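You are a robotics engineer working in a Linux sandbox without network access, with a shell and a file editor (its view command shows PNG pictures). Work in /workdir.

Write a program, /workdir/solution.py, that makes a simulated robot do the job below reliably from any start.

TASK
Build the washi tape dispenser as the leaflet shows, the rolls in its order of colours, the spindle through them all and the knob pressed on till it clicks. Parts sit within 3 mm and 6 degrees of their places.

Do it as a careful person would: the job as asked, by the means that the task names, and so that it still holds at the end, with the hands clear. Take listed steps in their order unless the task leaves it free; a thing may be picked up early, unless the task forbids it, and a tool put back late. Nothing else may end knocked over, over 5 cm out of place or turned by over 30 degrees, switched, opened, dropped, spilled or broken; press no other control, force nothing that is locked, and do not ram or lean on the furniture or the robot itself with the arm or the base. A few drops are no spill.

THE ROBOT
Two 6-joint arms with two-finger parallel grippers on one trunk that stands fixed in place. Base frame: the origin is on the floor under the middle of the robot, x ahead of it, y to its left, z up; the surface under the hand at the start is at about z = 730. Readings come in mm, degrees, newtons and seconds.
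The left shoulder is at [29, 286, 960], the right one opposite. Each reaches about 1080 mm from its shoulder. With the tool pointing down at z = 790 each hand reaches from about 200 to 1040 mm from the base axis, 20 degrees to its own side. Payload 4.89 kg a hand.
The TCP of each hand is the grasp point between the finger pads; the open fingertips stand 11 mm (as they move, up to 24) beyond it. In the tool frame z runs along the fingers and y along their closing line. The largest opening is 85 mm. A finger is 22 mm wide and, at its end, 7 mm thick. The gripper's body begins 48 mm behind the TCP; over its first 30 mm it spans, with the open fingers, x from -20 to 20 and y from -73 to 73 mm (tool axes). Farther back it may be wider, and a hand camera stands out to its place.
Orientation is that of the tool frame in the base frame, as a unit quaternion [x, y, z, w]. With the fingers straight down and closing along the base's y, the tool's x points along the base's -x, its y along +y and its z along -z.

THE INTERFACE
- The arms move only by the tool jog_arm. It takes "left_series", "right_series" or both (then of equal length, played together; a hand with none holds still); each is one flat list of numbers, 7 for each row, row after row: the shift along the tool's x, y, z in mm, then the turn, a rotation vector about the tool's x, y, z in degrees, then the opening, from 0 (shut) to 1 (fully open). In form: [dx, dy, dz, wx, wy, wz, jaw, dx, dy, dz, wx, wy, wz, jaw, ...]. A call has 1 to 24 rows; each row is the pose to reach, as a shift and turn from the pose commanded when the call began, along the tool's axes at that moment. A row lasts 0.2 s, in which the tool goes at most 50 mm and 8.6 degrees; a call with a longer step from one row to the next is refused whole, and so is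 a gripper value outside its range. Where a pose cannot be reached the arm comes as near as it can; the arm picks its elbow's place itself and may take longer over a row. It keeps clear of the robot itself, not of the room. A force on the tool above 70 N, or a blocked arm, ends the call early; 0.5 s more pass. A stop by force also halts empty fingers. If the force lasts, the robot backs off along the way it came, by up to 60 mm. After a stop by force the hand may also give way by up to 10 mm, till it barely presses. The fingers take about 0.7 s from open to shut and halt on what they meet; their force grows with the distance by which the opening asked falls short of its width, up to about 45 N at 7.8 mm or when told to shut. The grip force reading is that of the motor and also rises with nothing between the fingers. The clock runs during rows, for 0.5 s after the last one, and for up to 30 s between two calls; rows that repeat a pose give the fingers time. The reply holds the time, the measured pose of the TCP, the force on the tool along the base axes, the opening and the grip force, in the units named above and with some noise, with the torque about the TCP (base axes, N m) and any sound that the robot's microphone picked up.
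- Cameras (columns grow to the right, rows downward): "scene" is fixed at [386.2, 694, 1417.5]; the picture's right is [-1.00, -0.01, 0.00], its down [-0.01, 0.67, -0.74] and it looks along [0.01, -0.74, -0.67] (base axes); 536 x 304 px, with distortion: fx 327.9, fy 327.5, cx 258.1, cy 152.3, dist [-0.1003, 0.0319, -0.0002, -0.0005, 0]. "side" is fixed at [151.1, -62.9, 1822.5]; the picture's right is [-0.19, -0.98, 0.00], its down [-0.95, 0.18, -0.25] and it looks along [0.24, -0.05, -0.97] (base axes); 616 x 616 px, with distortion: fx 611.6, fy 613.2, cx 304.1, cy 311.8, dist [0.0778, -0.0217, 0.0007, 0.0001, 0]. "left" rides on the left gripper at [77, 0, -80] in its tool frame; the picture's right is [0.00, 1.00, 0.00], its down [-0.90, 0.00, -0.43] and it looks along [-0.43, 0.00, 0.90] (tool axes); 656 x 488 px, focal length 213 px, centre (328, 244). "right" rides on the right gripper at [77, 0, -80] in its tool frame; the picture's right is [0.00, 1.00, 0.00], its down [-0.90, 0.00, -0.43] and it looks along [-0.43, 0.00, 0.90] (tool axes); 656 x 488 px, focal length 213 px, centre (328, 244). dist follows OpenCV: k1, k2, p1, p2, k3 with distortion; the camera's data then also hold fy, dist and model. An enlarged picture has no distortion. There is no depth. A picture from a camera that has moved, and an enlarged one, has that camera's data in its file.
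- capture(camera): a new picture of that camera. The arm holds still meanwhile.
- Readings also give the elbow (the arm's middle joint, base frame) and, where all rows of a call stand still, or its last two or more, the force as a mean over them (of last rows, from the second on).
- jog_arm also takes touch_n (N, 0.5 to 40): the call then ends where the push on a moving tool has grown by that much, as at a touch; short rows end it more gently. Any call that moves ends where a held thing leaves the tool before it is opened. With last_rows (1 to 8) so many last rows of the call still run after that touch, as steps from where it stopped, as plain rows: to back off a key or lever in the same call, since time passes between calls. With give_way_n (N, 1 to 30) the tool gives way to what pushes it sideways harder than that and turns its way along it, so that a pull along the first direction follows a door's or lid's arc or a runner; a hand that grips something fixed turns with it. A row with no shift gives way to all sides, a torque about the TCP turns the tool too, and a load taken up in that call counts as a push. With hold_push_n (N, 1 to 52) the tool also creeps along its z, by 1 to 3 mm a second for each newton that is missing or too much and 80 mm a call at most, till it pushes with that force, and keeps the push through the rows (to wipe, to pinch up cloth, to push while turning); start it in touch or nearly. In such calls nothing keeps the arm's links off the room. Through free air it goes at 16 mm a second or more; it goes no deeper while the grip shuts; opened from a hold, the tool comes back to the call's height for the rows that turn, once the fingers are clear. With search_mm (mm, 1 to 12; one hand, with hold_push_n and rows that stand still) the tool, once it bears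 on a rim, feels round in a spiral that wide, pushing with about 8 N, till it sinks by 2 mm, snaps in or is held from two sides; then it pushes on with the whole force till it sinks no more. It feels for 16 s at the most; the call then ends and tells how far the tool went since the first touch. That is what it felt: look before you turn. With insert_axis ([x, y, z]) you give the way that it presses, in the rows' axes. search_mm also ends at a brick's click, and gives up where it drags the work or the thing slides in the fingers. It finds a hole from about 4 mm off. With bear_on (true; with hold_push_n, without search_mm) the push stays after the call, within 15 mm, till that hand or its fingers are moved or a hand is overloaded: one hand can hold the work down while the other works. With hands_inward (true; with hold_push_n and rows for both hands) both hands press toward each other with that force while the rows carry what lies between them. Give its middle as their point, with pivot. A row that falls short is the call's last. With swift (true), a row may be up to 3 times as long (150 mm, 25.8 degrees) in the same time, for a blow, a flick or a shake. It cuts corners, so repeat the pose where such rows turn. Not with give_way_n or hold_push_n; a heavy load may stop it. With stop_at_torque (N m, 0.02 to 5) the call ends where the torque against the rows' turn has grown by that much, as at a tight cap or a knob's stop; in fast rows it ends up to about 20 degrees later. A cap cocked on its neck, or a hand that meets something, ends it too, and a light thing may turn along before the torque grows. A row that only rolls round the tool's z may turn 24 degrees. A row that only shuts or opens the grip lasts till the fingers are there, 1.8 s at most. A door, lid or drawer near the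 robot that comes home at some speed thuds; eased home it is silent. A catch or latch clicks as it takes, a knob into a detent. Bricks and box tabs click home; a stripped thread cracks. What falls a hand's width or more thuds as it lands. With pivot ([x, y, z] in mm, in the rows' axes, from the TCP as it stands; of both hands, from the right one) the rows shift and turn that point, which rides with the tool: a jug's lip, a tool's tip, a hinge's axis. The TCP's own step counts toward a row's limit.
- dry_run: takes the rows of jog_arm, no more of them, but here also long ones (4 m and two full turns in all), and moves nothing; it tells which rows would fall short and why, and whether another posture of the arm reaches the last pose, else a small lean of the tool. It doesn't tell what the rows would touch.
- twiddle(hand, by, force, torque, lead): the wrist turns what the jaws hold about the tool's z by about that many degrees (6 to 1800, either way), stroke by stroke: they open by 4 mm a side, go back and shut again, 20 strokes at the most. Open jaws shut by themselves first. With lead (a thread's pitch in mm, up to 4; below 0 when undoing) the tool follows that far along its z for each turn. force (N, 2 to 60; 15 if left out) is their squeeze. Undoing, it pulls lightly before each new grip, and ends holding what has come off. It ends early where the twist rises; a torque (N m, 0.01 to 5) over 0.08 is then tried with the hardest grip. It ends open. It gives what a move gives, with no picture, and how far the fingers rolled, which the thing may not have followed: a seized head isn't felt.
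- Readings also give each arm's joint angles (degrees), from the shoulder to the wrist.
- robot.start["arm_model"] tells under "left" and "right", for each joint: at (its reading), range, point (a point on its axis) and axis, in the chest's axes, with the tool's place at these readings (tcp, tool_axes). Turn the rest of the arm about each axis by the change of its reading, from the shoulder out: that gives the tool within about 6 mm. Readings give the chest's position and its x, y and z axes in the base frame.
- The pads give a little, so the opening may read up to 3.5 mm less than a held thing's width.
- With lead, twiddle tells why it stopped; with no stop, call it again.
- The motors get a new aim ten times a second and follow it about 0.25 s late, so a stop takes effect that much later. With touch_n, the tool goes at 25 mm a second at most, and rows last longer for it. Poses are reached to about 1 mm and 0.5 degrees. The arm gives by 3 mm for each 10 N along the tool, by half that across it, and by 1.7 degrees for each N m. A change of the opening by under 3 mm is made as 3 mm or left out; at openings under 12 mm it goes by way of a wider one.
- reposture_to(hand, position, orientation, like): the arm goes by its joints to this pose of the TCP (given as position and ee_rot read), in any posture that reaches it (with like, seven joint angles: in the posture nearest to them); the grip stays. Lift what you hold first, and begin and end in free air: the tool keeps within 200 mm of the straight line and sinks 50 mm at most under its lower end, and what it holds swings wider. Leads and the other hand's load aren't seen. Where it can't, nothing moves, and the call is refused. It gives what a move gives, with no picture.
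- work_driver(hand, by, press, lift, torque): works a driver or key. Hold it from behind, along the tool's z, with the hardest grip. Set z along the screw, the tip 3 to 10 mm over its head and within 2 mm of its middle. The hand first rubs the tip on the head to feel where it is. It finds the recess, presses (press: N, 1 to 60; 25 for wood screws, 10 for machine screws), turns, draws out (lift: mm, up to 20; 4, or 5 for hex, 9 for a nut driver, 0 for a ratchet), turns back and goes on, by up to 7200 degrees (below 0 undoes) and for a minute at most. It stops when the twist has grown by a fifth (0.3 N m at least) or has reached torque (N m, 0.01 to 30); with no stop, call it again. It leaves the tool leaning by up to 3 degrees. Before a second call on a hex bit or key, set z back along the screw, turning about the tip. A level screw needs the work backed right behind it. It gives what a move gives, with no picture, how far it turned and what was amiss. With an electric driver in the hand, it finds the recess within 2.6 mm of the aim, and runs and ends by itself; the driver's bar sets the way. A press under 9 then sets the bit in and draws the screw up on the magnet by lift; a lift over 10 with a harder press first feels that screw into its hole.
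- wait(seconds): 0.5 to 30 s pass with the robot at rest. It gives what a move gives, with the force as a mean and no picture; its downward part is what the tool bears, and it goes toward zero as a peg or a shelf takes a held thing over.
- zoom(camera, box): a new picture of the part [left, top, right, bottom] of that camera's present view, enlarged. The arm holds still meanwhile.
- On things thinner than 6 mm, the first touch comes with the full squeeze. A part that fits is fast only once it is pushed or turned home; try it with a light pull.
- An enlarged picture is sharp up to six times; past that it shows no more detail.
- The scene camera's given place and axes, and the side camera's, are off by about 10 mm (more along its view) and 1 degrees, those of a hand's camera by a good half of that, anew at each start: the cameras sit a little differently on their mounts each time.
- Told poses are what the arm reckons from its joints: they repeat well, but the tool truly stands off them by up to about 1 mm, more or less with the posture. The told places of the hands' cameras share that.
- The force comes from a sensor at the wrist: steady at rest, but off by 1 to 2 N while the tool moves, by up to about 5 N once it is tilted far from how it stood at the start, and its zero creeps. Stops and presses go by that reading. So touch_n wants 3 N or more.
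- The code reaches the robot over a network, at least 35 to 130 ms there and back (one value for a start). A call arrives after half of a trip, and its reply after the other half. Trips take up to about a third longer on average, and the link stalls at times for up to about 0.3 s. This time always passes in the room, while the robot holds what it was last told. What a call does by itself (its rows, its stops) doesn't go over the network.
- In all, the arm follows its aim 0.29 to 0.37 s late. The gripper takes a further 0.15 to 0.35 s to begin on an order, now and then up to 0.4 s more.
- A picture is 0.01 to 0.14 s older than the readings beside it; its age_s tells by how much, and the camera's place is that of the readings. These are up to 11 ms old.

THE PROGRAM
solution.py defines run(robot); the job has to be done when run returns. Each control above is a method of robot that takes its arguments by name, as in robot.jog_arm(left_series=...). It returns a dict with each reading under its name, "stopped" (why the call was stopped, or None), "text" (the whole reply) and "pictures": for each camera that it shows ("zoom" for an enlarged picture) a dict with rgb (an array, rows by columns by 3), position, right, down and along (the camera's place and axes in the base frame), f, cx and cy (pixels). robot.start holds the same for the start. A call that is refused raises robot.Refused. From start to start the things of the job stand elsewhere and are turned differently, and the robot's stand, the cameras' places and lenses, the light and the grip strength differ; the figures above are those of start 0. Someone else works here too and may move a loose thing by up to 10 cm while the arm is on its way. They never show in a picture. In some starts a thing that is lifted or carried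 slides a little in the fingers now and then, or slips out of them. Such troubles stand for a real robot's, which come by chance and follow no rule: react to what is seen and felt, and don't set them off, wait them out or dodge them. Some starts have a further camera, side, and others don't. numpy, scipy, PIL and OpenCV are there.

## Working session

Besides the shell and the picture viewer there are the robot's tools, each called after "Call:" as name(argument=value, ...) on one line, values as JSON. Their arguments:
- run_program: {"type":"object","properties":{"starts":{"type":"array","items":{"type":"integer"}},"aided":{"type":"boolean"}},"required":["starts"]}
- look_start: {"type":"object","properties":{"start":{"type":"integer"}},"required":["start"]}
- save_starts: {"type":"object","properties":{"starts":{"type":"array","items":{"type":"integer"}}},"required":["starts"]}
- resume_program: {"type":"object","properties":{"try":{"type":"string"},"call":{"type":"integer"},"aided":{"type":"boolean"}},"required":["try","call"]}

Start 0 reads:
time: 0.0
left_position: [617.0, 154.3, 1031.6]
left_ee_rot: [-0.001, 1.0, 0.0, 0.0]
left_wrist_force: [0.0, 0.0, 0.0]
left_torque: [0.0, 0.0, 0.0]
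left_width: 85.1
left_finger_force: 0.1
left_joint angles: [13.0, 16.7, 0.0, 87.1, 103.8, 90.0, 13.1]
left_elbow: [177.1, 385.8, 1366.9]
right_position: [547.0, -323.6, 1065.8]
right_ee_rot: [0.0, 1.0, 0.0, 0.0]
right_wrist_force: [0.0, 0.0, 0.0]
right_torque: [0.0, 0.0, 0.0]
right_width: 85.1
right_finger_force: 0.2
right_joint angles: [-4.5, -0.9, 0.0, 102.2, 101.3, 90.0, -4.5]
right_elbow: [54.0, -412.1, 1385.1]
chest position: [0.0, -0.1, 959.9]
chest axes: [[1.0, 0.0004, 0.0], [-0.0004, 1.0, 0.0], [0.0, 0.0, 1.0]]
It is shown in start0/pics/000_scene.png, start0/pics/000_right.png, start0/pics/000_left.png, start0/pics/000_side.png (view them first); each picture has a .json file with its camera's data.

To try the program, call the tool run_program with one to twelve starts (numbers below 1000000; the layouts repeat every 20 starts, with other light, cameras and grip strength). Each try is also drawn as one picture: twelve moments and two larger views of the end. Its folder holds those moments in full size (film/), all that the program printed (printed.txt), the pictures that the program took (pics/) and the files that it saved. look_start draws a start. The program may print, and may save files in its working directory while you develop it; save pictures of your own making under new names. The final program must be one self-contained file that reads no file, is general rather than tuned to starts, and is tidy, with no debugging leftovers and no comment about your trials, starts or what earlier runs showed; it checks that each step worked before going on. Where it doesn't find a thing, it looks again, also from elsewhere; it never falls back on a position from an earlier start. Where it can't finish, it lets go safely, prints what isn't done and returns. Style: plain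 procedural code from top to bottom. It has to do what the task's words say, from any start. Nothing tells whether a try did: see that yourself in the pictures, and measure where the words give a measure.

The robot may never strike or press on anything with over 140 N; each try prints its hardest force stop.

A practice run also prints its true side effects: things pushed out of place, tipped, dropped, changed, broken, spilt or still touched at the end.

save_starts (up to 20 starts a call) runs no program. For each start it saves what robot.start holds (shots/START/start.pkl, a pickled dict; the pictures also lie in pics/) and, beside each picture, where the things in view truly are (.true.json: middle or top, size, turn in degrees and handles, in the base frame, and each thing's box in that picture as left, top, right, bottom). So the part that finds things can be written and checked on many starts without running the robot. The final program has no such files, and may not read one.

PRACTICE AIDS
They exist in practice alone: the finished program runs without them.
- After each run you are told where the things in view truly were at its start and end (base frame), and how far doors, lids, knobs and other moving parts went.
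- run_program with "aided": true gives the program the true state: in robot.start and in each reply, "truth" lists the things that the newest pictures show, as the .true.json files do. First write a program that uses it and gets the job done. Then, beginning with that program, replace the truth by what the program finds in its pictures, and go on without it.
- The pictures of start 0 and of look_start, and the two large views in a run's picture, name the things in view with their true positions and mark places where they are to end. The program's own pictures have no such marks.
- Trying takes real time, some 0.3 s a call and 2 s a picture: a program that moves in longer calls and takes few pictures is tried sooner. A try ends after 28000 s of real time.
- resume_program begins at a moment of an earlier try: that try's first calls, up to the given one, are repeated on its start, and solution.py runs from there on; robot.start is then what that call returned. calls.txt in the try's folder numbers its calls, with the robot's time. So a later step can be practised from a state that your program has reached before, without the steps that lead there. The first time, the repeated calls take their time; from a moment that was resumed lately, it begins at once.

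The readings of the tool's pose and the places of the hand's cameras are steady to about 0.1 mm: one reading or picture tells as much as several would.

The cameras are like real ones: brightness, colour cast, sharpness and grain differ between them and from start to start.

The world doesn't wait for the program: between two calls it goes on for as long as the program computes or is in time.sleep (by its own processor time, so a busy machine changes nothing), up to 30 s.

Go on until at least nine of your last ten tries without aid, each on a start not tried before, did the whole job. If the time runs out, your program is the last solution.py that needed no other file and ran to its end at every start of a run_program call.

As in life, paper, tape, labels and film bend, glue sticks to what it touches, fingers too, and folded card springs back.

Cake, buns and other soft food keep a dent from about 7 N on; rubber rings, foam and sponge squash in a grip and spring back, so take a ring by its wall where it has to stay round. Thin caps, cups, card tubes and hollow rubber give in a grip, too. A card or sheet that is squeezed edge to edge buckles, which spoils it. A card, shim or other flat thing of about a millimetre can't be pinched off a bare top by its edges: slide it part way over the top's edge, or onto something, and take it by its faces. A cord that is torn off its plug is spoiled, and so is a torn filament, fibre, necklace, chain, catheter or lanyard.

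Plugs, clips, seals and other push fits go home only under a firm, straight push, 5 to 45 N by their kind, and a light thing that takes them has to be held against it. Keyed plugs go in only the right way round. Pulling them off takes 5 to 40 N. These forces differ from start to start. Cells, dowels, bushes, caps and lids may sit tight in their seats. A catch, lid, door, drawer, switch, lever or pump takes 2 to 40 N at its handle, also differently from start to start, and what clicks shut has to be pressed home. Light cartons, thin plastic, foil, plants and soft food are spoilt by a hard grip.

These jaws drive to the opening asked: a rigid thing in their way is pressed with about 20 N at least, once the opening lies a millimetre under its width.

```bash
cd /workdir; ls -laR . | head -50; for f in start0/pics/*.json; do echo $f; cat $f; echo; done; nproc; free -g; python3 -V
```

```text
.:
total 16
drwxr-xr-x  4 agent agent 4096 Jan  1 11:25 .
drwxr-xr-x 22 root  root  4096 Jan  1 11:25 ..
drwxr-xr-x  2 agent agent 4096 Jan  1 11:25 pics
drwxr-xr-x  3 agent agent 4096 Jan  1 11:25 start0

./pics:
total 8
drwxr-xr-x 2 agent agent 4096 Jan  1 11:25 .
drwxr-xr-x 4 agent agent 4096 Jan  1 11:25 ..

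./start0:
total 12
drwxr-xr-x 3 agent agent 4096 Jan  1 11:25 .
drwxr-xr-x 4 agent agent 4096 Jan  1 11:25 ..
drwxr-xr-x 2 agent agent 4096 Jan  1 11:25 pics

./start0/pics:
total 1752
drwxr-xr-x 2 agent agent   4096 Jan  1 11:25 .
drwxr-xr-x 3 agent agent   4096 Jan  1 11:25 ..
-rw-r--r-- 1 agent agent    193 Jan  1  1970 000_left.json
-rw-r--r-- 1 agent agent 450565 Jan  1  1970 000_left.png
-rw-r--r-- 1 agent agent    194 Jan  1  1970 000_right.json
-rw-r--r-- 1 agent agent 490567 Jan  1  1970 000_right.png
-rw-r--r-- 1 agent agent    274 Jan  1  1970 000_scene.json
-rw-r--r-- 1 agent agent 241496 Jan  1  1970 000_scene.png
-rw-r--r-- 1 agent agent    274 Jan  1  1970 000_side.json
-rw-r--r-- 1 agent agent 580087 Jan  1  1970 000_side.png
start0/pics/000_left.json
{"position": [540.6, 153.8, 1110.2], "right": [-0.0019, 1.0, 0.0011], "down": [0.9028, 0.0012, 0.4301], "along": [0.4301, 0.0017, -0.9028], "f": 212.9, "cx": 328.0, "cy": 244.0, "age_s": 0.029}
start0/pics/000_right.json
{"position": [469.6, -323.5, 1145.2], "right": [-0.0007, 1.0, 0.0007], "down": [0.9026, 0.0004, 0.4303], "along": [0.4303, 0.0009, -0.9026], "f": 212.9, "cx": 328.0, "cy": 244.0, "age_s": 0.036}
start0/pics/000_scene.json
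{"position": [386.2, 694.0, 1417.5], "right": [-1.0, -0.0084, 0.0], "down": [-0.0057, 0.6742, -0.7385], "along": [0.0062, -0.7385, -0.6743], "f": 327.9, "cx": 258.1, "cy": 152.3, "fy": 327.5, "dist": [-0.1003, 0.0319, -0.0002, -0.0005, 0], "model": "radial", "age_s": 0.036}
start0/pics/000_side.json
{"position": [151.1, -62.9, 1822.5], "right": [-0.188, -0.9822, 0.0], "down": [-0.9516, 0.1822, -0.2476], "along": [0.2432, -0.0466, -0.9689], "f": 611.6, "cx": 304.1, "cy": 311.8, "fy": 613.2, "dist": [0.0778, -0.0217, 0.0007, 0.0001, 0], "model": "radial", "age_s": 0.035}
2
               total        used        free      shared  buff/cache   available
Mem:               3           0           3           0           0           3
Swap:              0           0           0
Python 3.13.15
```

View /workdir/start0/pics/000_scene.png

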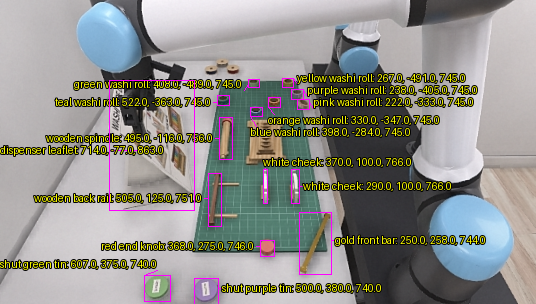

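View /workdir/start0/pics/000_right.png

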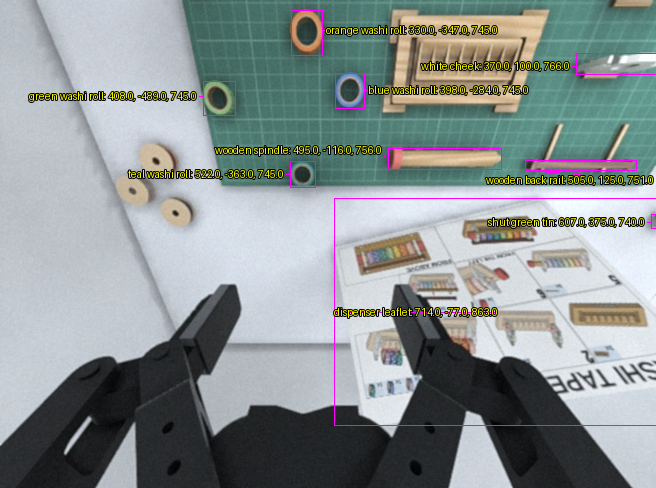

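View /workdir/start0/pics/000_left.png

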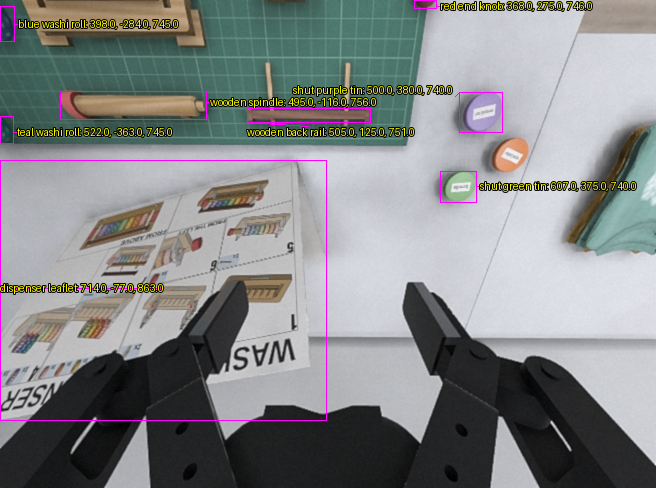

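View /workdir/start0/pics/000_side.png

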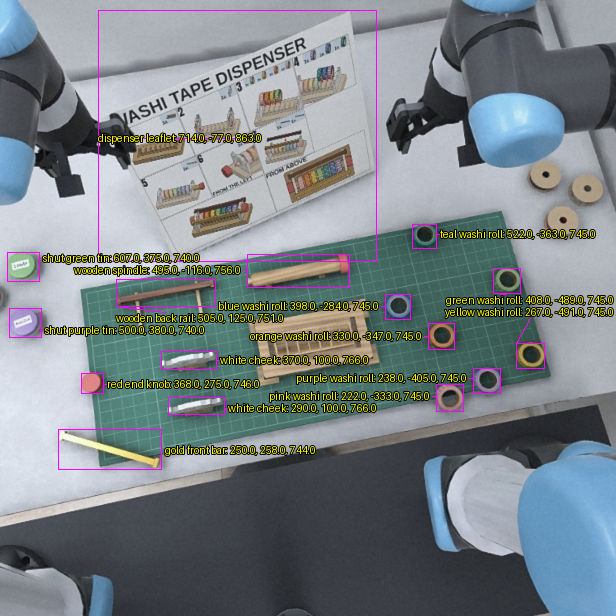

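Call:
save_starts(starts=[0,1,2,3,4,5,6,7,8,9,10,11,12,13,14,15,16,17,18,19])

```text
shots/0: start.pkl, pics/000_scene.true.json, pics/000_right.true.json, pics/000_left.true.json, pics/000_side.true.json
shots/1: start.pkl, pics/000_scene.true.json, pics/000_right.true.json, pics/000_left.true.json, pics/000_side.true.json
shots/2: start.pkl, pics/000_scene.true.json, pics/000_right.true.json, pics/000_left.true.json, pics/000_side.true.json
shots/3: start.pkl, pics/000_scene.true.json, pics/000_right.true.json, pics/000_left.true.json, pics/000_side.true.json
shots/4: start.pkl, pics/000_scene.true.json, pics/000_right.true.json, pics/000_left.true.json, pics/000_side.true.json
shots/5: start.pkl, pics/000_scene.true.json, pics/000_right.true.json, pics/000_left.true.json, pics/000_side.true.json
shots/6: start.pkl, pics/000_scene.true.json, pics/000_right.true.json, pics/000_left.true.json, pics/000_side.true.json
shots/7: start.pkl, pics/000_scene.true.json, pics/000_right.true.json, pics/000_left.true.json, pics/000_side.true.json
shots/8: start.pkl, pics/000_scene.true.json, pics/000_right.true.json, pics/000_left.true.json, pics/000_side.true.json
shots/9: start.pkl, pics/000_scene.true.json, pics/000_right.true.json, pics/000_left.true.json, pics/000_side.true.json
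shots/10: start.pkl, pics/000_scene.true.json, pics/000_right.true.json, pics/000_left.true.json, pics/000_side.true.json
shots/11: start.pkl, pics/000_scene.true.json, pics/000_right.true.json, pics/000_left.true.json, pics/000_side.true.json
shots/12: start.pkl, pics/000_scene.true.json, pics/000_right.true.json, pics/000_left.true.json, pics/000_side.true.json
shots/13: start.pkl, pics/000_scene.true.json, pics/000_right.true.json, pics/000_left.true.json, pics/000_side.true.json
shots/14: start.pkl, pics/000_scene.true.json, pics/000_right.true.json, pics/000_left.true.json, pics/000_side.true.json
shots/15: start.pkl, pics/000_scene.true.json, pics/000_right.true.json, pics/000_left.true.json, pics/000_side.true.json
shots/16: start.pkl, pics/000_scene.true.json, pics/000_right.true.json, pics/000_left.true.json, pics/000_side.true.json
shots/17: start.pkl, pics/000_scene.true.json, pics/000_right.true.json, pics/000_left.true.json, pics/000_side.true.json
shots/18: start.pkl, pics/000_scene.true.json, pics/000_right.true.json, pics/000_left.true.json, pics/000_side.true.json
shots/19: start.pkl, pics/000_scene.true.json, pics/000_right.true.json, pics/000_left.true.json, pics/000_side.true.json
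```

```bash
cd /workdir; ls shots/0 shots/0/pics; cat shots/0/pics/000_side.true.json; echo; python3 -c "
import pickle
d=pickle.load(open('shots/0/start.pkl','rb'))
for k,v in d.items():
    if k=='pictures':
        for c,p in v.items():
            print(c,{a:(b if a!='rgb' else b.shape) for a,b in p.items()})
    else: print(k,':',v)
"; pip list 2>/dev/null
```

```text
shots/0:
pics
start.pkl

shots/0/pics:
000_left.json
000_left.png
000_left.true.json
000_right.json
000_right.png
000_right.true.json
000_scene.json
000_scene.png
000_scene.true.json
000_side.json
000_side.png
000_side.true.json
{"time_s": 0.0, "things": [{"name": "white cheek", "centre": [370.0, 100.0, 766.0], "size": [8.0, 88.0, 57.0], "yaw": 0.0, "tilt": 0, "foot_top_z": [738.0, 795.0], "box": [161, 351, 216, 369]}, {"name": "white cheek", "centre": [290.0, 100.0, 766.0], "size": [8.0, 88.0, 57.0], "yaw": 0.0, "tilt": 0, "foot_top_z": [738.0, 795.0], "box": [168, 397, 224, 414]}, {"name": "pink washi roll", "centre": [222.0, -333.0, 745.0], "size": [43.0, 43.0, 15.0], "yaw": 62.0, "tilt": 22, "foot_top_z": [727.0, 763.0], "box": [436, 384, 463, 411]}, {"name": "orange washi roll", "centre": [330.0, -347.0, 745.0], "size": [43.0, 43.0, 15.0], "yaw": -132.0, "tilt": 0, "foot_top_z": [738.0, 753.0], "box": [428, 323, 454, 349]}, {"name": "yellow washi roll", "centre": [267.0, -491.0, 745.0], "size": [43.0, 43.0, 15.0], "yaw": 124.0, "tilt": 0, "foot_top_z": [738.0, 753.0], "box": [516, 343, 544, 368]}, {"name": "green washi roll", "centre": [408.0, -489.0, 745.0], "size": [43.0, 43.0, 15.0], "yaw": 144.0, "tilt": 0, "foot_top_z": [738.0, 753.0], "box": [493, 268, 520, 293]}, {"name": "teal washi roll", "centre": [522.0, -363.0, 745.0], "size": [43.0, 43.0, 15.0], "yaw": -1.0, "tilt": 0, "foot_top_z":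 [738.0, 753.0], "box": [412, 224, 436, 248]}, {"name": "blue washi roll", "centre": [398.0, -284.0, 745.0], "size": [43.0, 43.0, 15.0], "yaw": 2.0, "tilt": 0, "foot_top_z": [738.0, 753.0], "box": [385, 294, 410, 319]}, {"name": "purple washi roll", "centre": [238.0, -405.0, 745.0], "size": [43.0, 43.0, 15.0], "yaw": 24.0, "tilt": 0, "foot_top_z": [738.0, 753.0], "box": [473, 368, 500, 393]}, {"name": "wooden spindle", "centre": [495.0, -116.0, 756.0], "size": [34.0, 34.0, 186.0], "yaw": -81.0, "tilt": 90, "foot_top_z": [739.0, 773.0], "box": [247, 254, 349, 287]}, {"name": "gold front bar", "centre": [250.0, 258.0, 744.0], "size": [175.0, 16.0, 12.0], "yaw": -117.0, "tilt": 0, "foot_top_z": [738.0, 750.0], "box": [58, 429, 161, 469]}, {"name": "wooden back rail", "centre": [505.0, 125.0, 751.0], "size": [175.0, 16.0, 12.0], "yaw": -90.0, "tilt": 0, "foot_top_z": [745.0, 757.0], "box": [116, 279, 215, 306]}, {"name": "red end knob", "centre": [368.0, 275.0, 746.0], "size": [34.0, 34.0, 16.0], "yaw": 122.0, "tilt": 0, "foot_top_z": [738.0, 754.0], "box": [81, 373, 103, 393]}, {"name": "dispenser leaflet", "centre": [714.0, -77.0, 863.0], "size": [420.0, 193.0, 265.0], "yaw": -75.0, "tilt": 0, "foot_top_z": [730.0, 995.0], "box": [98, 10, 376, 261]}, {"name": "shut green tin", "centre": [607.0, 375.0, 740.0], "size": [50.0, 50.0, 21.0], "yaw": -85.0, "tilt": 0, "foot_top_z": [730.0, 751.0], "box": [7, 252, 39, 281]}, {"name": "shut purple tin", "centre": [500.0, 380.0, 740.0], "size": [50.0, 50.0, 21.0], "yaw": -78.0, "tilt": 0, "foot_top_z": [730.0, 751.0], "box": [9, 308, 41, 337]}]}
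stopped : None
text : time: 0.0
left_position: [617.0, 154.3, 1031.6]
left_ee_rot: [-0.001, 1.0, 0.0, 0.0]
left_wrist_force: [0.0, 0.0, 0.0]
left_torque: [0.0, 0.0, 0.0]
left_width: 85.1
left_finger_force: 0.1
left_joint angles: [13.0, 16.7, 0.0, 87.1, 103.8, 90.0, 13.1]
left_elbow: [177.1, 385.8, 1366.9]
right_position: [547.0, -323.6, 1065.8]
right_ee_rot: [0.0, 1.0, 0.0, 0.0]
right_wrist_force: [0.0, 0.0, 0.0]
right_torque: [0.0, 0.0, 0.0]
right_width: 85.1
right_finger_force: 0.2
right_joint angles: [-4.5, -0.9, 0.0, 102.2, 101.3, 90.0, -4.5]
right_elbow: [54.0, -412.1, 1385.1]
chest position: [0.0, -0.1, 959.9]
chest axes: [[1.0, 0.0004, 0.0], [-0.0004, 1.0, 0.0], [0.0, 0.0, 1.0]]
time : 0.0
left_position : [617.0, 154.3, 1031.6]
left_ee_rot : [-0.001, 1.0, 0.0, 0.0]
left_wrist_force : [0.0, 0.0, 0.0]
left_torque : [0.0, 0.0, 0.0]
left_width : 85.1
left_finger_force : 0.1
left_joint angles : [13.0, 16.7, 0.0, 87.1, 103.8, 90.0, 13.1]
left_elbow : [177.1, 385.8, 1366.9]
right_position : [547.0, -323.6, 1065.8]
right_ee_rot : [0.0, 1.0, 0.0, 0.0]
right_wrist_force : [0.0, 0.0, 0.0]
right_torque : [0.0, 0.0, 0.0]
right_width : 85.1
right_finger_force : 0.2
right_joint angles : [-4.5, -0.9, 0.0, 102.2, 101.3, 90.0, -4.5]
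right_elbow : [54.0, -412.1, 1385.1]
chest position : [0.0, -0.1, 959.9]
chest axes : [[1.0, 0.0004, 0.0], [-0.0004, 1.0, 0.0], [0.0, 0.0, 1.0]]
scene {'position': array([ 386.2,  694. , 1417.5]), 'right': array([-1.    , -0.0084,  0.    ]), 'down': array([-0.0057,  0.6742, -0.7385]), 'along': array([ 0.0062, -0.7385, -0.6743]), 'f': 327.9, 'cx': 258.1, 'cy': 152.3, 'fy': 327.5, 'dist': array([-0.1003,  0.0319, -0.0002, -0.0005,  0.    ]), 'model': 'radial', 'age_s': 0.036, 'rgb': (304, 536, 3)}
right {'position': array([ 469.6, -323.5, 1145.2]), 'right': array([-7.e-04,  1.e+00,  7.e-04]), 'down': array([9.026e-01, 4.000e-04, 4.303e-01]), 'along': array([ 4.303e-01,  9.000e-04, -9.026e-01]), 'f': 212.9, 'cx': 328.0, 'cy': 244.0, 'age_s': 0.036, 'rgb': (488, 656, 3)}
left {'position': array([ 540.6,  153.8, 1110.2]), 'right': array([-0.0019,  1.    ,  0.0011]), 'down': array([0.9028, 0.0012, 0.4301]), 'along': array([ 0.4301,  0.0017, -0.9028]), 'f': 212.9, 'cx': 328.0, 'cy': 244.0, 'age_s': 0.029, 'rgb': (488, 656, 3)}
side {'position': array([ 151.1,  -62.9, 1822.5]), 'right': array([-0.188 , -0.9822,  0.    ]), 'down': array([-0.9516,  0.1822, -0.2476]), 'along': array([ 0.2432, -0.0466, -0.9689]), 'f': 611.6, 'cx': 304.1, 'cy': 311.8, 'fy': 613.2, 'dist': array([ 0.0778, -0.0217,  0.0007,  0.0001,  0.    ]), 'model': 'radial', 'age_s': 0.035, 'rgb': (616, 616, 3)}
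arm_model : {'left': {'at': [13.0, 16.66, 0.0, 87.13, 103.79, 90.01, 13.07], 'range': [[-170.0, 170.0], [-95.0, 112.0], [0.0, 0.0], [2.0, 164.0], [-66.0, 273.0], [-170.0, 170.0], [-175.0, 175.0]], 'point': [[60.0, 420.0, 0.0], [29.0, 285.5, 0.0], [29.0, 285.5, 0.0], [177.2, 385.8, 407.2], [548.1, 300.1, 313.7], [519.5, 176.4, 313.7], [617.0, 153.9, 213.7]], 'axis': [[0.0, 0.0, -1.0], [0.2249, 0.9744, 0.0], [0.0, 0.0, 0.0], [0.2249, 0.9744, 0.0], [-0.2249, -0.9744, 0.0], [0.9744, -0.2249, -0.0001], [0.0, -0.0002, 1.0]], 'slides': [False, False, False, False, False, False, False], 'tcp': [617.0, 153.9, 71.7], 'tool_axes': [[-1.0, -0.0012, 0.0], [-0.0012, 1.0, 0.0002], [0.0, 0.0002, -1.0]]}, 'right': {'at': [-4.51, -0.88, 0.0, 102.19, 101.3, 90.0, -4.51], 'range': [[-170.0, 170.0], [-95.0, 112.0], [0.0, 0.0], [2.0, 164.0], [-66.0, 273.0], [-170.0, 170.0], [-175.0, 175.0]], 'point': [[60.0, -420.0, 0.0], [70.9, -282.4, 0.0], [70.9, -282.4, 0.0], [54.0, -412.5, 424.9], [437.2, -442.7, 348.1], [447.2, -316.1, 348.1], [546.9, -324.0, 248.1]], 'axis': [[0.0, 0.0, 1.0], [0.0787, 0.9969, 0.0], [0.0, 0.0, 0.0], [0.0787, 0.9969, 0.0], [-0.0787, -0.9969, 0.0], [-0.9969, 0.0787, 0.0001], [-0.0001, 0.0, -1.0]], 'slides': [False, False, False, False, False, False, False], 'tcp': [546.9, -324.0, 106.0], 'tool_axes': [[-1.0, 0.0001, 0.0001], [0.0001, 1.0, 0.0], [-0.0001, 0.0, -1.0]]}}
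```

```bash
cd /workdir; python3 -c "
import json,glob,pickle
for s in range(20):
    T={}
    for f in sorted(glob.glob(f'shots/{s}/pics/*.true.json')):
        for t in json.load(open(f))['things']:
            T[(t['name'],tuple(t['centre']))]=t
    d=pickle.load(open(f'shots/{s}/start.pkl','rb'))
    print('=====',s,list(d['pictures']),d['left_position'],d['right_position'],d['chest position'])
    for k in sorted(T):
        t=T[k]; print('  ',t['name'],t['centre'],t['size'],t['yaw'],t['tilt'],t['foot_top_z'])
" > alltruth.txt; head -130 alltruth.txt; python3 -c "import numpy,scipy,cv2,PIL;print(numpy.__version__,scipy.__version__,cv2.__version__,PIL.__version__)"; python3 -c "import matplotlib" ; python3 -c "import mujoco"
```

```text
===== 0 ['scene', 'right', 'left', 'side'] [617.0, 154.3, 1031.6] [547.0, -323.6, 1065.8] [0.0, -0.1, 959.9]
   blue washi roll [398.0, -284.0, 745.0] [43.0, 43.0, 15.0] 2.0 0 [738.0, 753.0]
   dispenser leaflet [714.0, -77.0, 863.0] [420.0, 193.0, 265.0] -75.0 0 [730.0, 995.0]
   gold front bar [250.0, 258.0, 744.0] [175.0, 16.0, 12.0] -117.0 0 [738.0, 750.0]
   green washi roll [408.0, -489.0, 745.0] [43.0, 43.0, 15.0] 144.0 0 [738.0, 753.0]
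   orange washi roll [330.0, -347.0, 745.0] [43.0, 43.0, 15.0] -132.0 0 [738.0, 753.0]
   pink washi roll [222.0, -333.0, 745.0] [43.0, 43.0, 15.0] 62.0 22 [727.0, 763.0]
   purple washi roll [238.0, -405.0, 745.0] [43.0, 43.0, 15.0] 24.0 0 [738.0, 753.0]
   red end knob [368.0, 275.0, 746.0] [34.0, 34.0, 16.0] 122.0 0 [738.0, 754.0]
   shut green tin [607.0, 375.0, 740.0] [50.0, 50.0, 21.0] -85.0 0 [730.0, 751.0]
   shut purple tin [500.0, 380.0, 740.0] [50.0, 50.0, 21.0] -78.0 0 [730.0, 751.0]
   teal washi roll [522.0, -363.0, 745.0] [43.0, 43.0, 15.0] -1.0 0 [738.0, 753.0]
   white cheek [290.0, 100.0, 766.0] [8.0, 88.0, 57.0] 0.0 0 [738.0, 795.0]
   white cheek [370.0, 100.0, 766.0] [8.0, 88.0, 57.0] 0.0 0 [738.0, 795.0]
   wooden back rail [505.0, 125.0, 751.0] [175.0, 16.0, 12.0] -90.0 0 [745.0, 757.0]
   wooden spindle [495.0, -116.0, 756.0] [34.0, 34.0, 186.0] -81.0 90 [739.0, 773.0]
   yellow washi roll [267.0, -491.0, 745.0] [43.0, 43.0, 15.0] 124.0 0 [738.0, 753.0]
===== 1 ['scene', 'right', 'left', 'side'] [579.5, 238.1, 1080.8] [577.7, -293.8, 998.4] [0.1, 0.1, 960.0]
   blue washi roll [668.0, -134.0, 744.0] [43.0, 43.0, 15.0] -9.0 18 [729.0, 758.0]
   gold front bar [938.0, 229.0, 751.0] [175.0, 16.0, 12.0] 125.0 5 [738.0, 763.0]
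   green washi roll [726.0, -19.0, 745.0] [43.0, 43.0, 15.0] 15.0 0 [738.0, 753.0]
   orange washi roll [666.0, -325.0, 743.0] [43.0, 43.0, 15.0] 116.0 16 [728.0, 759.0]
   pink washi roll [710.0, 56.0, 745.0] [43.0, 43.0, 15.0] 5.0 0 [738.0, 753.0]
   purple washi roll [893.0, -288.0, 745.0] [43.0, 43.0, 15.0] -7.0 0 [738.0, 753.0]
   red end knob [681.0, 126.0, 746.0] [34.0, 34.0, 16.0] 161.0 0 [738.0, 754.0]
   teal washi roll [763.0, -121.0, 745.0] [43.0, 43.0, 15.0] 131.0 0 [738.0, 753.0]
   white cheek [740.0, 250.0, 766.0] [8.0, 88.0, 57.0] 0.0 0 [738.0, 795.0]
   white cheek [820.0, 250.0, 766.0] [8.0, 88.0, 57.0] 0.0 0 [738.0, 795.0]
   wooden back rail [773.0, 417.0, 744.0] [175.0, 16.0, 12.0] -98.0 0 [738.0, 750.0]
   wooden spindle [945.0, 34.0, 756.0] [34.0, 34.0, 186.0] -86.0 90 [739.0, 773.0]
   yellow washi roll [870.0, -363.0, 745.0] [43.0, 43.0, 15.0] 102.0 0 [738.0, 753.0]
===== 2 ['scene', 'right', 'left', 'side'] [573.8, 215.7, 1058.2] [568.9, -255.8, 1009.0] [-0.2, 0.0, 959.9]
   blue washi roll [662.0, -104.0, 745.0] [43.0, 43.0, 15.0] 2.0 0 [738.0, 753.0]
   dispenser base [515.0, 30.0, 752.0] [196.0, 100.0, 28.0] -90.0 0 [738.0, 766.0]
   gold front bar [544.0, 443.0, 739.0] [175.0, 16.0, 12.0] 177.0 35 [729.0, 748.0]
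   green project board [535.0, 30.0, 738.0] [800.0, 320.0, 17.0] -90.0 0 [730.0, 747.0]
   green washi roll [537.0, -115.0, 745.0] [43.0, 43.0, 15.0] 2.0 0 [738.0, 753.0]
   orange washi roll [626.0, -362.0, 745.0] [43.0, 43.0, 15.0] -39.0 0 [738.0, 753.0]
   pink washi roll [404.0, -18.0, 745.0] [43.0, 43.0, 15.0] 49.0 0 [738.0, 753.0]
   purple washi roll [364.0, -160.0, 743.0] [43.0, 43.0, 15.0] -151.0 15 [728.0, 758.0]
   red end knob [395.0, 354.0, 746.0] [34.0, 34.0, 16.0] 23.0 0 [738.0, 754.0]
   red ribbon reel [650.0, -470.0, 739.0] [56.0, 56.0, 18.0] -90.0 0 [730.0, 748.0]
   teal washi roll [572.0, -286.0, 745.0] [43.0, 43.0, 15.0] -99.0 0 [738.0, 753.0]
   white cheek [440.0, 250.0, 766.0] [8.0, 88.0, 57.0] 0.0 0 [738.0, 795.0]
   white cheek [520.0, 250.0, 766.0] [8.0, 88.0, 57.0] 0.0 0 [738.0, 795.0]
   wooden back rail [669.0, 368.0, 748.0] [175.0, 16.0, 12.0] -96.0 4 [736.0, 761.0]
   wooden spindle [645.0, 34.0, 756.0] [34.0, 34.0, 186.0] -88.0 90 [739.0, 773.0]
   yellow washi roll [541.0, -180.0, 745.0] [43.0, 43.0, 15.0] -130.0 0 [738.0, 753.0]
===== 3 ['scene', 'right', 'left', 'side'] [468.5, -77.6, 1062.5] [497.1, -627.5, 1018.4] [0.2, -0.1, 959.9]
   blue ribbon reel [595.0, -665.0, 739.0] [56.0, 56.0, 18.0] -90.0 0 [730.0, 748.0]
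   blue washi roll [425.0, -496.0, 745.0] [43.0, 43.0, 15.0] 99.0 0 [738.0, 753.0]
   gold front bar [343.0, 224.0, 744.0] [175.0, 16.0, 12.0] -19.0 0 [738.0, 750.0]
   green washi roll [308.0, -358.0, 745.0] [43.0, 43.0, 15.0] -166.0 0 [738.0, 753.0]
   orange washi roll [229.0, -31.0, 745.0] [43.0, 43.0, 15.0] 47.0 0 [738.0, 753.0]
   pink washi roll [232.0, -513.0, 745.0] [43.0, 43.0, 15.0] -144.0 0 [738.0, 753.0]
   purple washi roll [255.0, -228.0, 745.0] [43.0, 43.0, 15.0] -125.0 0 [738.0, 753.0]
   red end knob [241.0, -109.0, 746.0] [34.0, 34.0, 16.0] 92.0 0 [738.0, 754.0]
   red ribbon reel [500.0, -670.0, 739.0] [56.0, 56.0, 18.0] -90.0 0 [730.0, 748.0]
   teal washi roll [318.0, -581.0, 743.0] [43.0, 43.0, 15.0] -13.0 15 [729.0, 757.0]
   white cheek [290.0, 50.0, 766.0] [8.0, 88.0, 57.0] 0.0 0 [738.0, 795.0]
   white cheek [370.0, 50.0, 766.0] [8.0, 88.0, 57.0] 0.0 0 [738.0, 795.0]
   white ribbon reel [552.0, -732.0, 739.0] [56.0, 56.0, 18.0] -90.0 0 [730.0, 748.0]
   wooden back rail [517.0, 161.0, 744.0] [175.0, 16.0, 12.0] 110.0 0 [738.0, 750.0]
   wooden spindle [495.0, -166.0, 756.0] [34.0, 34.0, 186.0] -87.0 90 [739.0, 773.0]
   yellow washi roll [522.0, -324.0, 745.0] [43.0, 43.0, 15.0] 173.0 0 [738.0, 753.0]
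===== 4 ['scene', 'right', 'left', 'side'] [623.4, 358.6, 1082.8] [654.2, -266.4, 1060.6] [0.0, -0.0, 960.0]
   blue washi roll [574.0, -360.0, 745.0] [43.0, 43.0, 15.0] -158.0 0 [738.0, 753.0]
   dispenser leaflet [791.0, -20.0, 863.0] [420.0, 193.0, 265.0] -94.0 0 [730.0, 995.0]
   gold front bar [524.0, 219.0, 744.0] [175.0, 16.0, 12.0] 95.0 0 [738.0, 750.0]
   green washi roll [611.0, -186.0, 745.0] [43.0, 43.0, 15.0] -13.0 0 [738.0, 753.0]
   orange washi roll [483.0, -185.0, 745.0] [43.0, 43.0, 15.0] 97.0 0 [738.0, 753.0]
   pink washi roll [351.0, -391.0, 745.0] [43.0, 43.0, 15.0] 80.0 0 [738.0, 753.0]
   purple washi roll [314.0, -317.0, 743.0] [43.0, 43.0, 15.0] -40.0 15 [728.0, 758.0]
   red end knob [595.0, 149.0, 746.0] [34.0, 34.0, 16.0] 174.0 0 [738.0, 754.0]
   shut green tin [707.0, 475.0, 740.0] [50.0, 50.0, 21.0] -85.0 0 [730.0, 751.0]
   shut purple tin [600.0, 480.0, 740.0] [50.0, 50.0, 21.0] -78.0 0 [730.0, 751.0]
   teal washi roll [315.0, 32.0, 743.0] [43.0, 43.0, 15.0] -17.0 16 [729.0, 757.0]
   white cheek [390.0, 200.0, 766.0] [8.0, 88.0, 57.0] 0.0 0 [738.0, 795.0]
   white cheek [470.0, 200.0, 766.0] [8.0, 88.0, 57.0] 0.0 0 [738.0, 795.0]
   wooden back rail [577.0, 347.0, 746.0] [175.0, 16.0, 12.0] 93.0 4 [734.0, 759.0]
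   wooden spindle [595.0, -16.0, 756.0] [34.0, 34.0, 186.0] -49.0 90 [739.0, 773.0]
   yellow washi roll [382.0, -214.0, 745.0] [43.0, 43.0, 15.0] 41.0 0 [738.0, 753.0]
===== 5 ['scene', 'right', 'left', 'side'] [663.3, 320.9, 987.6] [621.0, -168.3, 995.4] [-0.0, 0.0, 959.9]
   blue washi roll [569.0, -312.0, 745.0] [43.0, 43.0, 15.0] 178.0 0 [738.0, 753.0]
   dispenser leaflet [753.0, 11.0, 863.0] [420.0, 193.0, 265.0] -98.0 0 [730.0, 995.0]
   gold front bar [522.0, 355.0, 744.0] [175.0, 16.0, 12.0] 168.0 90 [735.0, 754.0]
   green washi roll [489.0, -326.0, 745.0] [43.0, 43.0, 15.0] 109.0 0 [738.0, 753.0]
   orange washi roll [450.0, -223.0, 745.0] [43.0, 43.0, 15.0] -78.0 0 [738.0, 753.0]
   pink washi roll [557.0, -110.0, 745.0] [43.0, 43.0, 15.0] -179.0 0 [738.0, 753.0]
   purple washi roll [330.0, -277.0, 745.0] [43.0, 43.0, 15.0] -8.0 0 [738.0, 753.0]
   red end knob [311.0, 122.0, 746.0] [34.0, 34.0, 16.0] 180.0 0 [738.0, 754.0]
   shut green tin [657.0, 525.0, 740.0] [50.0, 50.0, 21.0] -85.0 0 [730.0, 751.0]
   shut purple tin [550.0, 530.0, 740.0] [50.0, 50.0, 21.0] -78.0 0 [730.0, 751.0]
   teal washi roll [418.0, -111.0, 745.0] [43.0, 43.0, 15.0] -72.0 0 [738.0, 753.0]
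   white cheek [340.0, 250.0, 766.0] [8.0, 88.0, 57.0] 0.0 0 [738.0, 795.0]
   white cheek [420.0, 250.0, 766.0] [8.0, 88.0, 57.0] 0.0 0 [738.0, 795.0]
   wooden back rail [359.0, 422.0, 744.0] [175.0, 16.0, 12.0] -5.0 0 [738.0, 750.0]
   wooden spindle [545.0, 34.0, 756.0] [34.0, 34.0, 186.0] -86.0 90 [739.0, 773.0]
   yellow washi roll [282.0, -378.0, 743.0] [43.0, 43.0, 15.0] 11.0 14 [728.0, 757.0]
===== 6 ['scene', 'right', 'left', 'side'] [667.9, 245.7, 1003.9] [676.7, -326.2, 1054.3] [0.1, -0.1, 959.9]
   blue washi roll [755.0, -339.0, 745.0] [43.0, 43.0, 15.0] -32.0 0 [738.0, 753.0]
   dispenser base [715.0, 30.0, 752.0] [196.0, 100.0, 28.0] -90.0 0 [738.0, 766.0]
   gold front bar [805.0, 275.0, 751.0] [175.0, 16.0, 12.0] -90.0 0 [745.0, 757.0]
   green project board [735.0, 30.0, 738.0] [800.0, 320.0, 17.0] -90.0 0 [730.0, 747.0]
   green washi roll [617.0, -65.0, 745.0] [43.0, 43.0, 15.0] -174.0 0 [738.0, 753.0]
   orange washi roll [587.0, 125.0, 745.0] [43.0, 43.0, 15.0] -170.0 0 [738.0, 753.0]
   pink washi roll [885.0, -282.0, 745.0] [43.0, 43.0, 15.0] 0.0 0 [738.0, 753.0]
   purple washi roll [666.0, -352.0, 745.0] [43.0, 43.0, 15.0] 101.0 0 [738.0, 753.0]
   red end knob [600.0, 55.0, 746.0] [34.0, 34.0, 16.0] -128.0 0 [738.0, 754.0]
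   red ribbon reel [850.0, -470.0, 739.0] [56.0, 56.0, 18.0] -90.0 0 [730.0, 748.0]
   teal washi roll [589.0, -375.0, 744.0] [43.0, 43.0, 15.0] 152.0 17 [728.0, 759.0]
   white cheek [640.0, 250.0, 766.0] [8.0, 88.0, 57.0] 0.0 0 [738.0, 795.0]
   white cheek [720.0, 250.0, 766.0] [8.0, 88.0, 57.0] 0.0 0 [738.0, 795.0]
   wooden back rail [770.0, 421.0, 744.0] [175.0, 16.0, 12.0] 13.0 0 [738.0, 750.0]
   wooden spindle [845.0, 34.0, 756.0] [34.0, 34.0, 186.0] -85.0 90 [739.0, 773.0]
   yellow washi roll [799.0, -113.0, 745.0] [43.0, 43.0, 15.0] -104.0 0 [738.0, 753.0]
===== 7 ['scene', 'right', 'left', 'side'] [562.6, 251.0, 995.6] [533.0, -172.9, 1006.6] [-0.2, 0.1, 959.9]
   blue washi roll [832.0, -320.0, 745.0] [43.0, 43.0, 15.0] -168.0 0 [738.0, 753.0]
   dispenser base [715.0, 30.0, 752.0] [196.0, 100.0, 28.0] -90.0 0 [738.0, 766.0]
   gold front bar [603.0, 265.0, 744.0] [175.0, 16.0, 12.0] -87.0 0 [738.0, 750.0]
   green project board [735.0, 30.0, 738.0] [800.0, 320.0, 17.0] -90.0 0 [730.0, 747.0]
   green washi roll [901.0, -236.0, 744.0] [43.0, 43.0, 15.0] -71.0 19 [728.0, 760.0]
   orange washi roll [717.0, -351.0, 745.0] [43.0, 43.0, 15.0] 3.0 0 [738.0, 753.0]
   pink washi roll [803.0, -170.0, 745.0] [43.0, 43.0, 15.0] -112.0 0 [738.0, 753.0]
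   purple washi roll [609.0, -181.0, 745.0] [43.0, 43.0, 15.0] 88.0 0 [738.0, 753.0]
   red end knob [588.0, 388.0, 746.0] [34.0, 34.0, 16.0] -70.0 0 [738.0, 754.0]
   teal washi roll [606.0, -280.0, 745.0] [43.0, 43.0, 15.0] -111.0 0 [738.0, 753.0]
   white cheek [640.0, 250.0, 766.0] [8.0, 88.0, 57.0] 0.0 0 [738.0, 795.0]
   white cheek [720.0, 250.0, 766.0] [8.0, 88.0, 57.0] 0.0 0 [738.0, 795.0]
   wooden back rail [888.0, 360.0, 746.0] [175.0, 16.0, 12.0] 33.0 11 [730.0, 762.0]
2.3.5 1.16.1 4.12.0 12.3.0Traceback (most recent call last):
  File "<string>", line 1, in <module>
    import matplotlib
ModuleNotFoundError: No module named 'matplotlib'
```

```bash
cd /workdir; python3 -c "
from PIL import Image
import glob
for k in range(2):
    W=Image.new('RGB',(616*3,616*2))
    for i,s in enumerate(range(k*6,k*6+6)):
        im=Image.open(f'shots/{s}/pics/000_side.png') if glob.glob(f'shots/{s}/pics/000_side.png') else Image.open(f'shots/{s}/pics/000_scene.png')
        W.paste(im,((i%3)*616,(i//3)*616))
    W.save(f'/tmp/m{k}.png')
"; grep ===== alltruth.txt
```

```text
===== 0 ['scene', 'right', 'left', 'side'] [617.0, 154.3, 1031.6] [547.0, -323.6, 1065.8] [0.0, -0.1, 959.9]
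===== 1 ['scene', 'right', 'left', 'side'] [579.5, 238.1, 1080.8] [577.7, -293.8, 998.4] [0.1, 0.1, 960.0]
===== 2 ['scene', 'right', 'left', 'side'] [573.8, 215.7, 1058.2] [568.9, -255.8, 1009.0] [-0.2, 0.0, 959.9]
===== 3 ['scene', 'right', 'left', 'side'] [468.5, -77.6, 1062.5] [497.1, -627.5, 1018.4] [0.2, -0.1, 959.9]
===== 4 ['scene', 'right', 'left', 'side'] [623.4, 358.6, 1082.8] [654.2, -266.4, 1060.6] [0.0, -0.0, 960.0]
===== 5 ['scene', 'right', 'left', 'side'] [663.3, 320.9, 987.6] [621.0, -168.3, 995.4] [-0.0, 0.0, 959.9]
===== 6 ['scene', 'right', 'left', 'side'] [667.9, 245.7, 1003.9] [676.7, -326.2, 1054.3] [0.1, -0.1, 959.9]
===== 7 ['scene', 'right', 'left', 'side'] [562.6, 251.0, 995.6] [533.0, -172.9, 1006.6] [-0.2, 0.1, 959.9]
===== 8 ['scene', 'right', 'left', 'side'] [656.4, -12.9, 979.7] [489.9, -525.2, 1017.4] [-0.1, -0.0, 960.1]
===== 9 ['scene', 'right', 'left', 'side'] [534.9, 167.9, 1063.3] [656.0, -260.2, 1069.6] [-0.1, -0.1, 959.9]
===== 10 ['scene', 'right', 'left', 'side'] [611.8, 401.5, 1053.9] [541.9, -146.1, 1010.7] [0.0, -0.1, 960.2]
===== 11 ['scene', 'right', 'left', 'side'] [633.9, 92.1, 1000.3] [541.0, -421.5, 1080.6] [0.1, 0.2, 959.9]
===== 12 ['scene', 'right', 'left', 'side'] [558.8, 39.7, 1037.1] [639.3, -444.5, 1084.0] [0.0, -0.0, 960.1]
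===== 13 ['scene', 'right', 'left', 'side'] [694.4, 212.8, 1005.5] [585.5, -279.6, 1055.2] [-0.1, -0.1, 959.9]
===== 14 ['scene', 'right', 'left', 'side'] [554.4, 82.5, 1061.5] [522.8, -385.8, 1052.9] [0.2, 0.0, 959.9]
===== 15 ['scene', 'right', 'left', 'side'] [610.1, 129.3, 983.0] [520.0, -323.1, 1033.7] [-0.2, 0.3, 960.1]
===== 16 ['scene', 'right', 'left', 'side'] [543.2, 135.6, 1051.6] [572.1, -429.1, 1063.9] [0.2, -0.1, 960.1]
===== 17 ['scene', 'right', 'left', 'side'] [574.2, 235.2, 1046.9] [567.9, -211.7, 1033.9] [0.1, 0.1, 960.0]
===== 18 ['scene', 'right', 'left', 'side'] [549.6, 110.2, 1013.1] [547.4, -269.8, 1052.1] [0.1, 0.2, 960.1]
===== 19 ['scene', 'right', 'left', 'side'] [632.2, 280.3, 1010.2] [636.4, -224.4, 986.3] [0.1, -0.1, 959.9]
```

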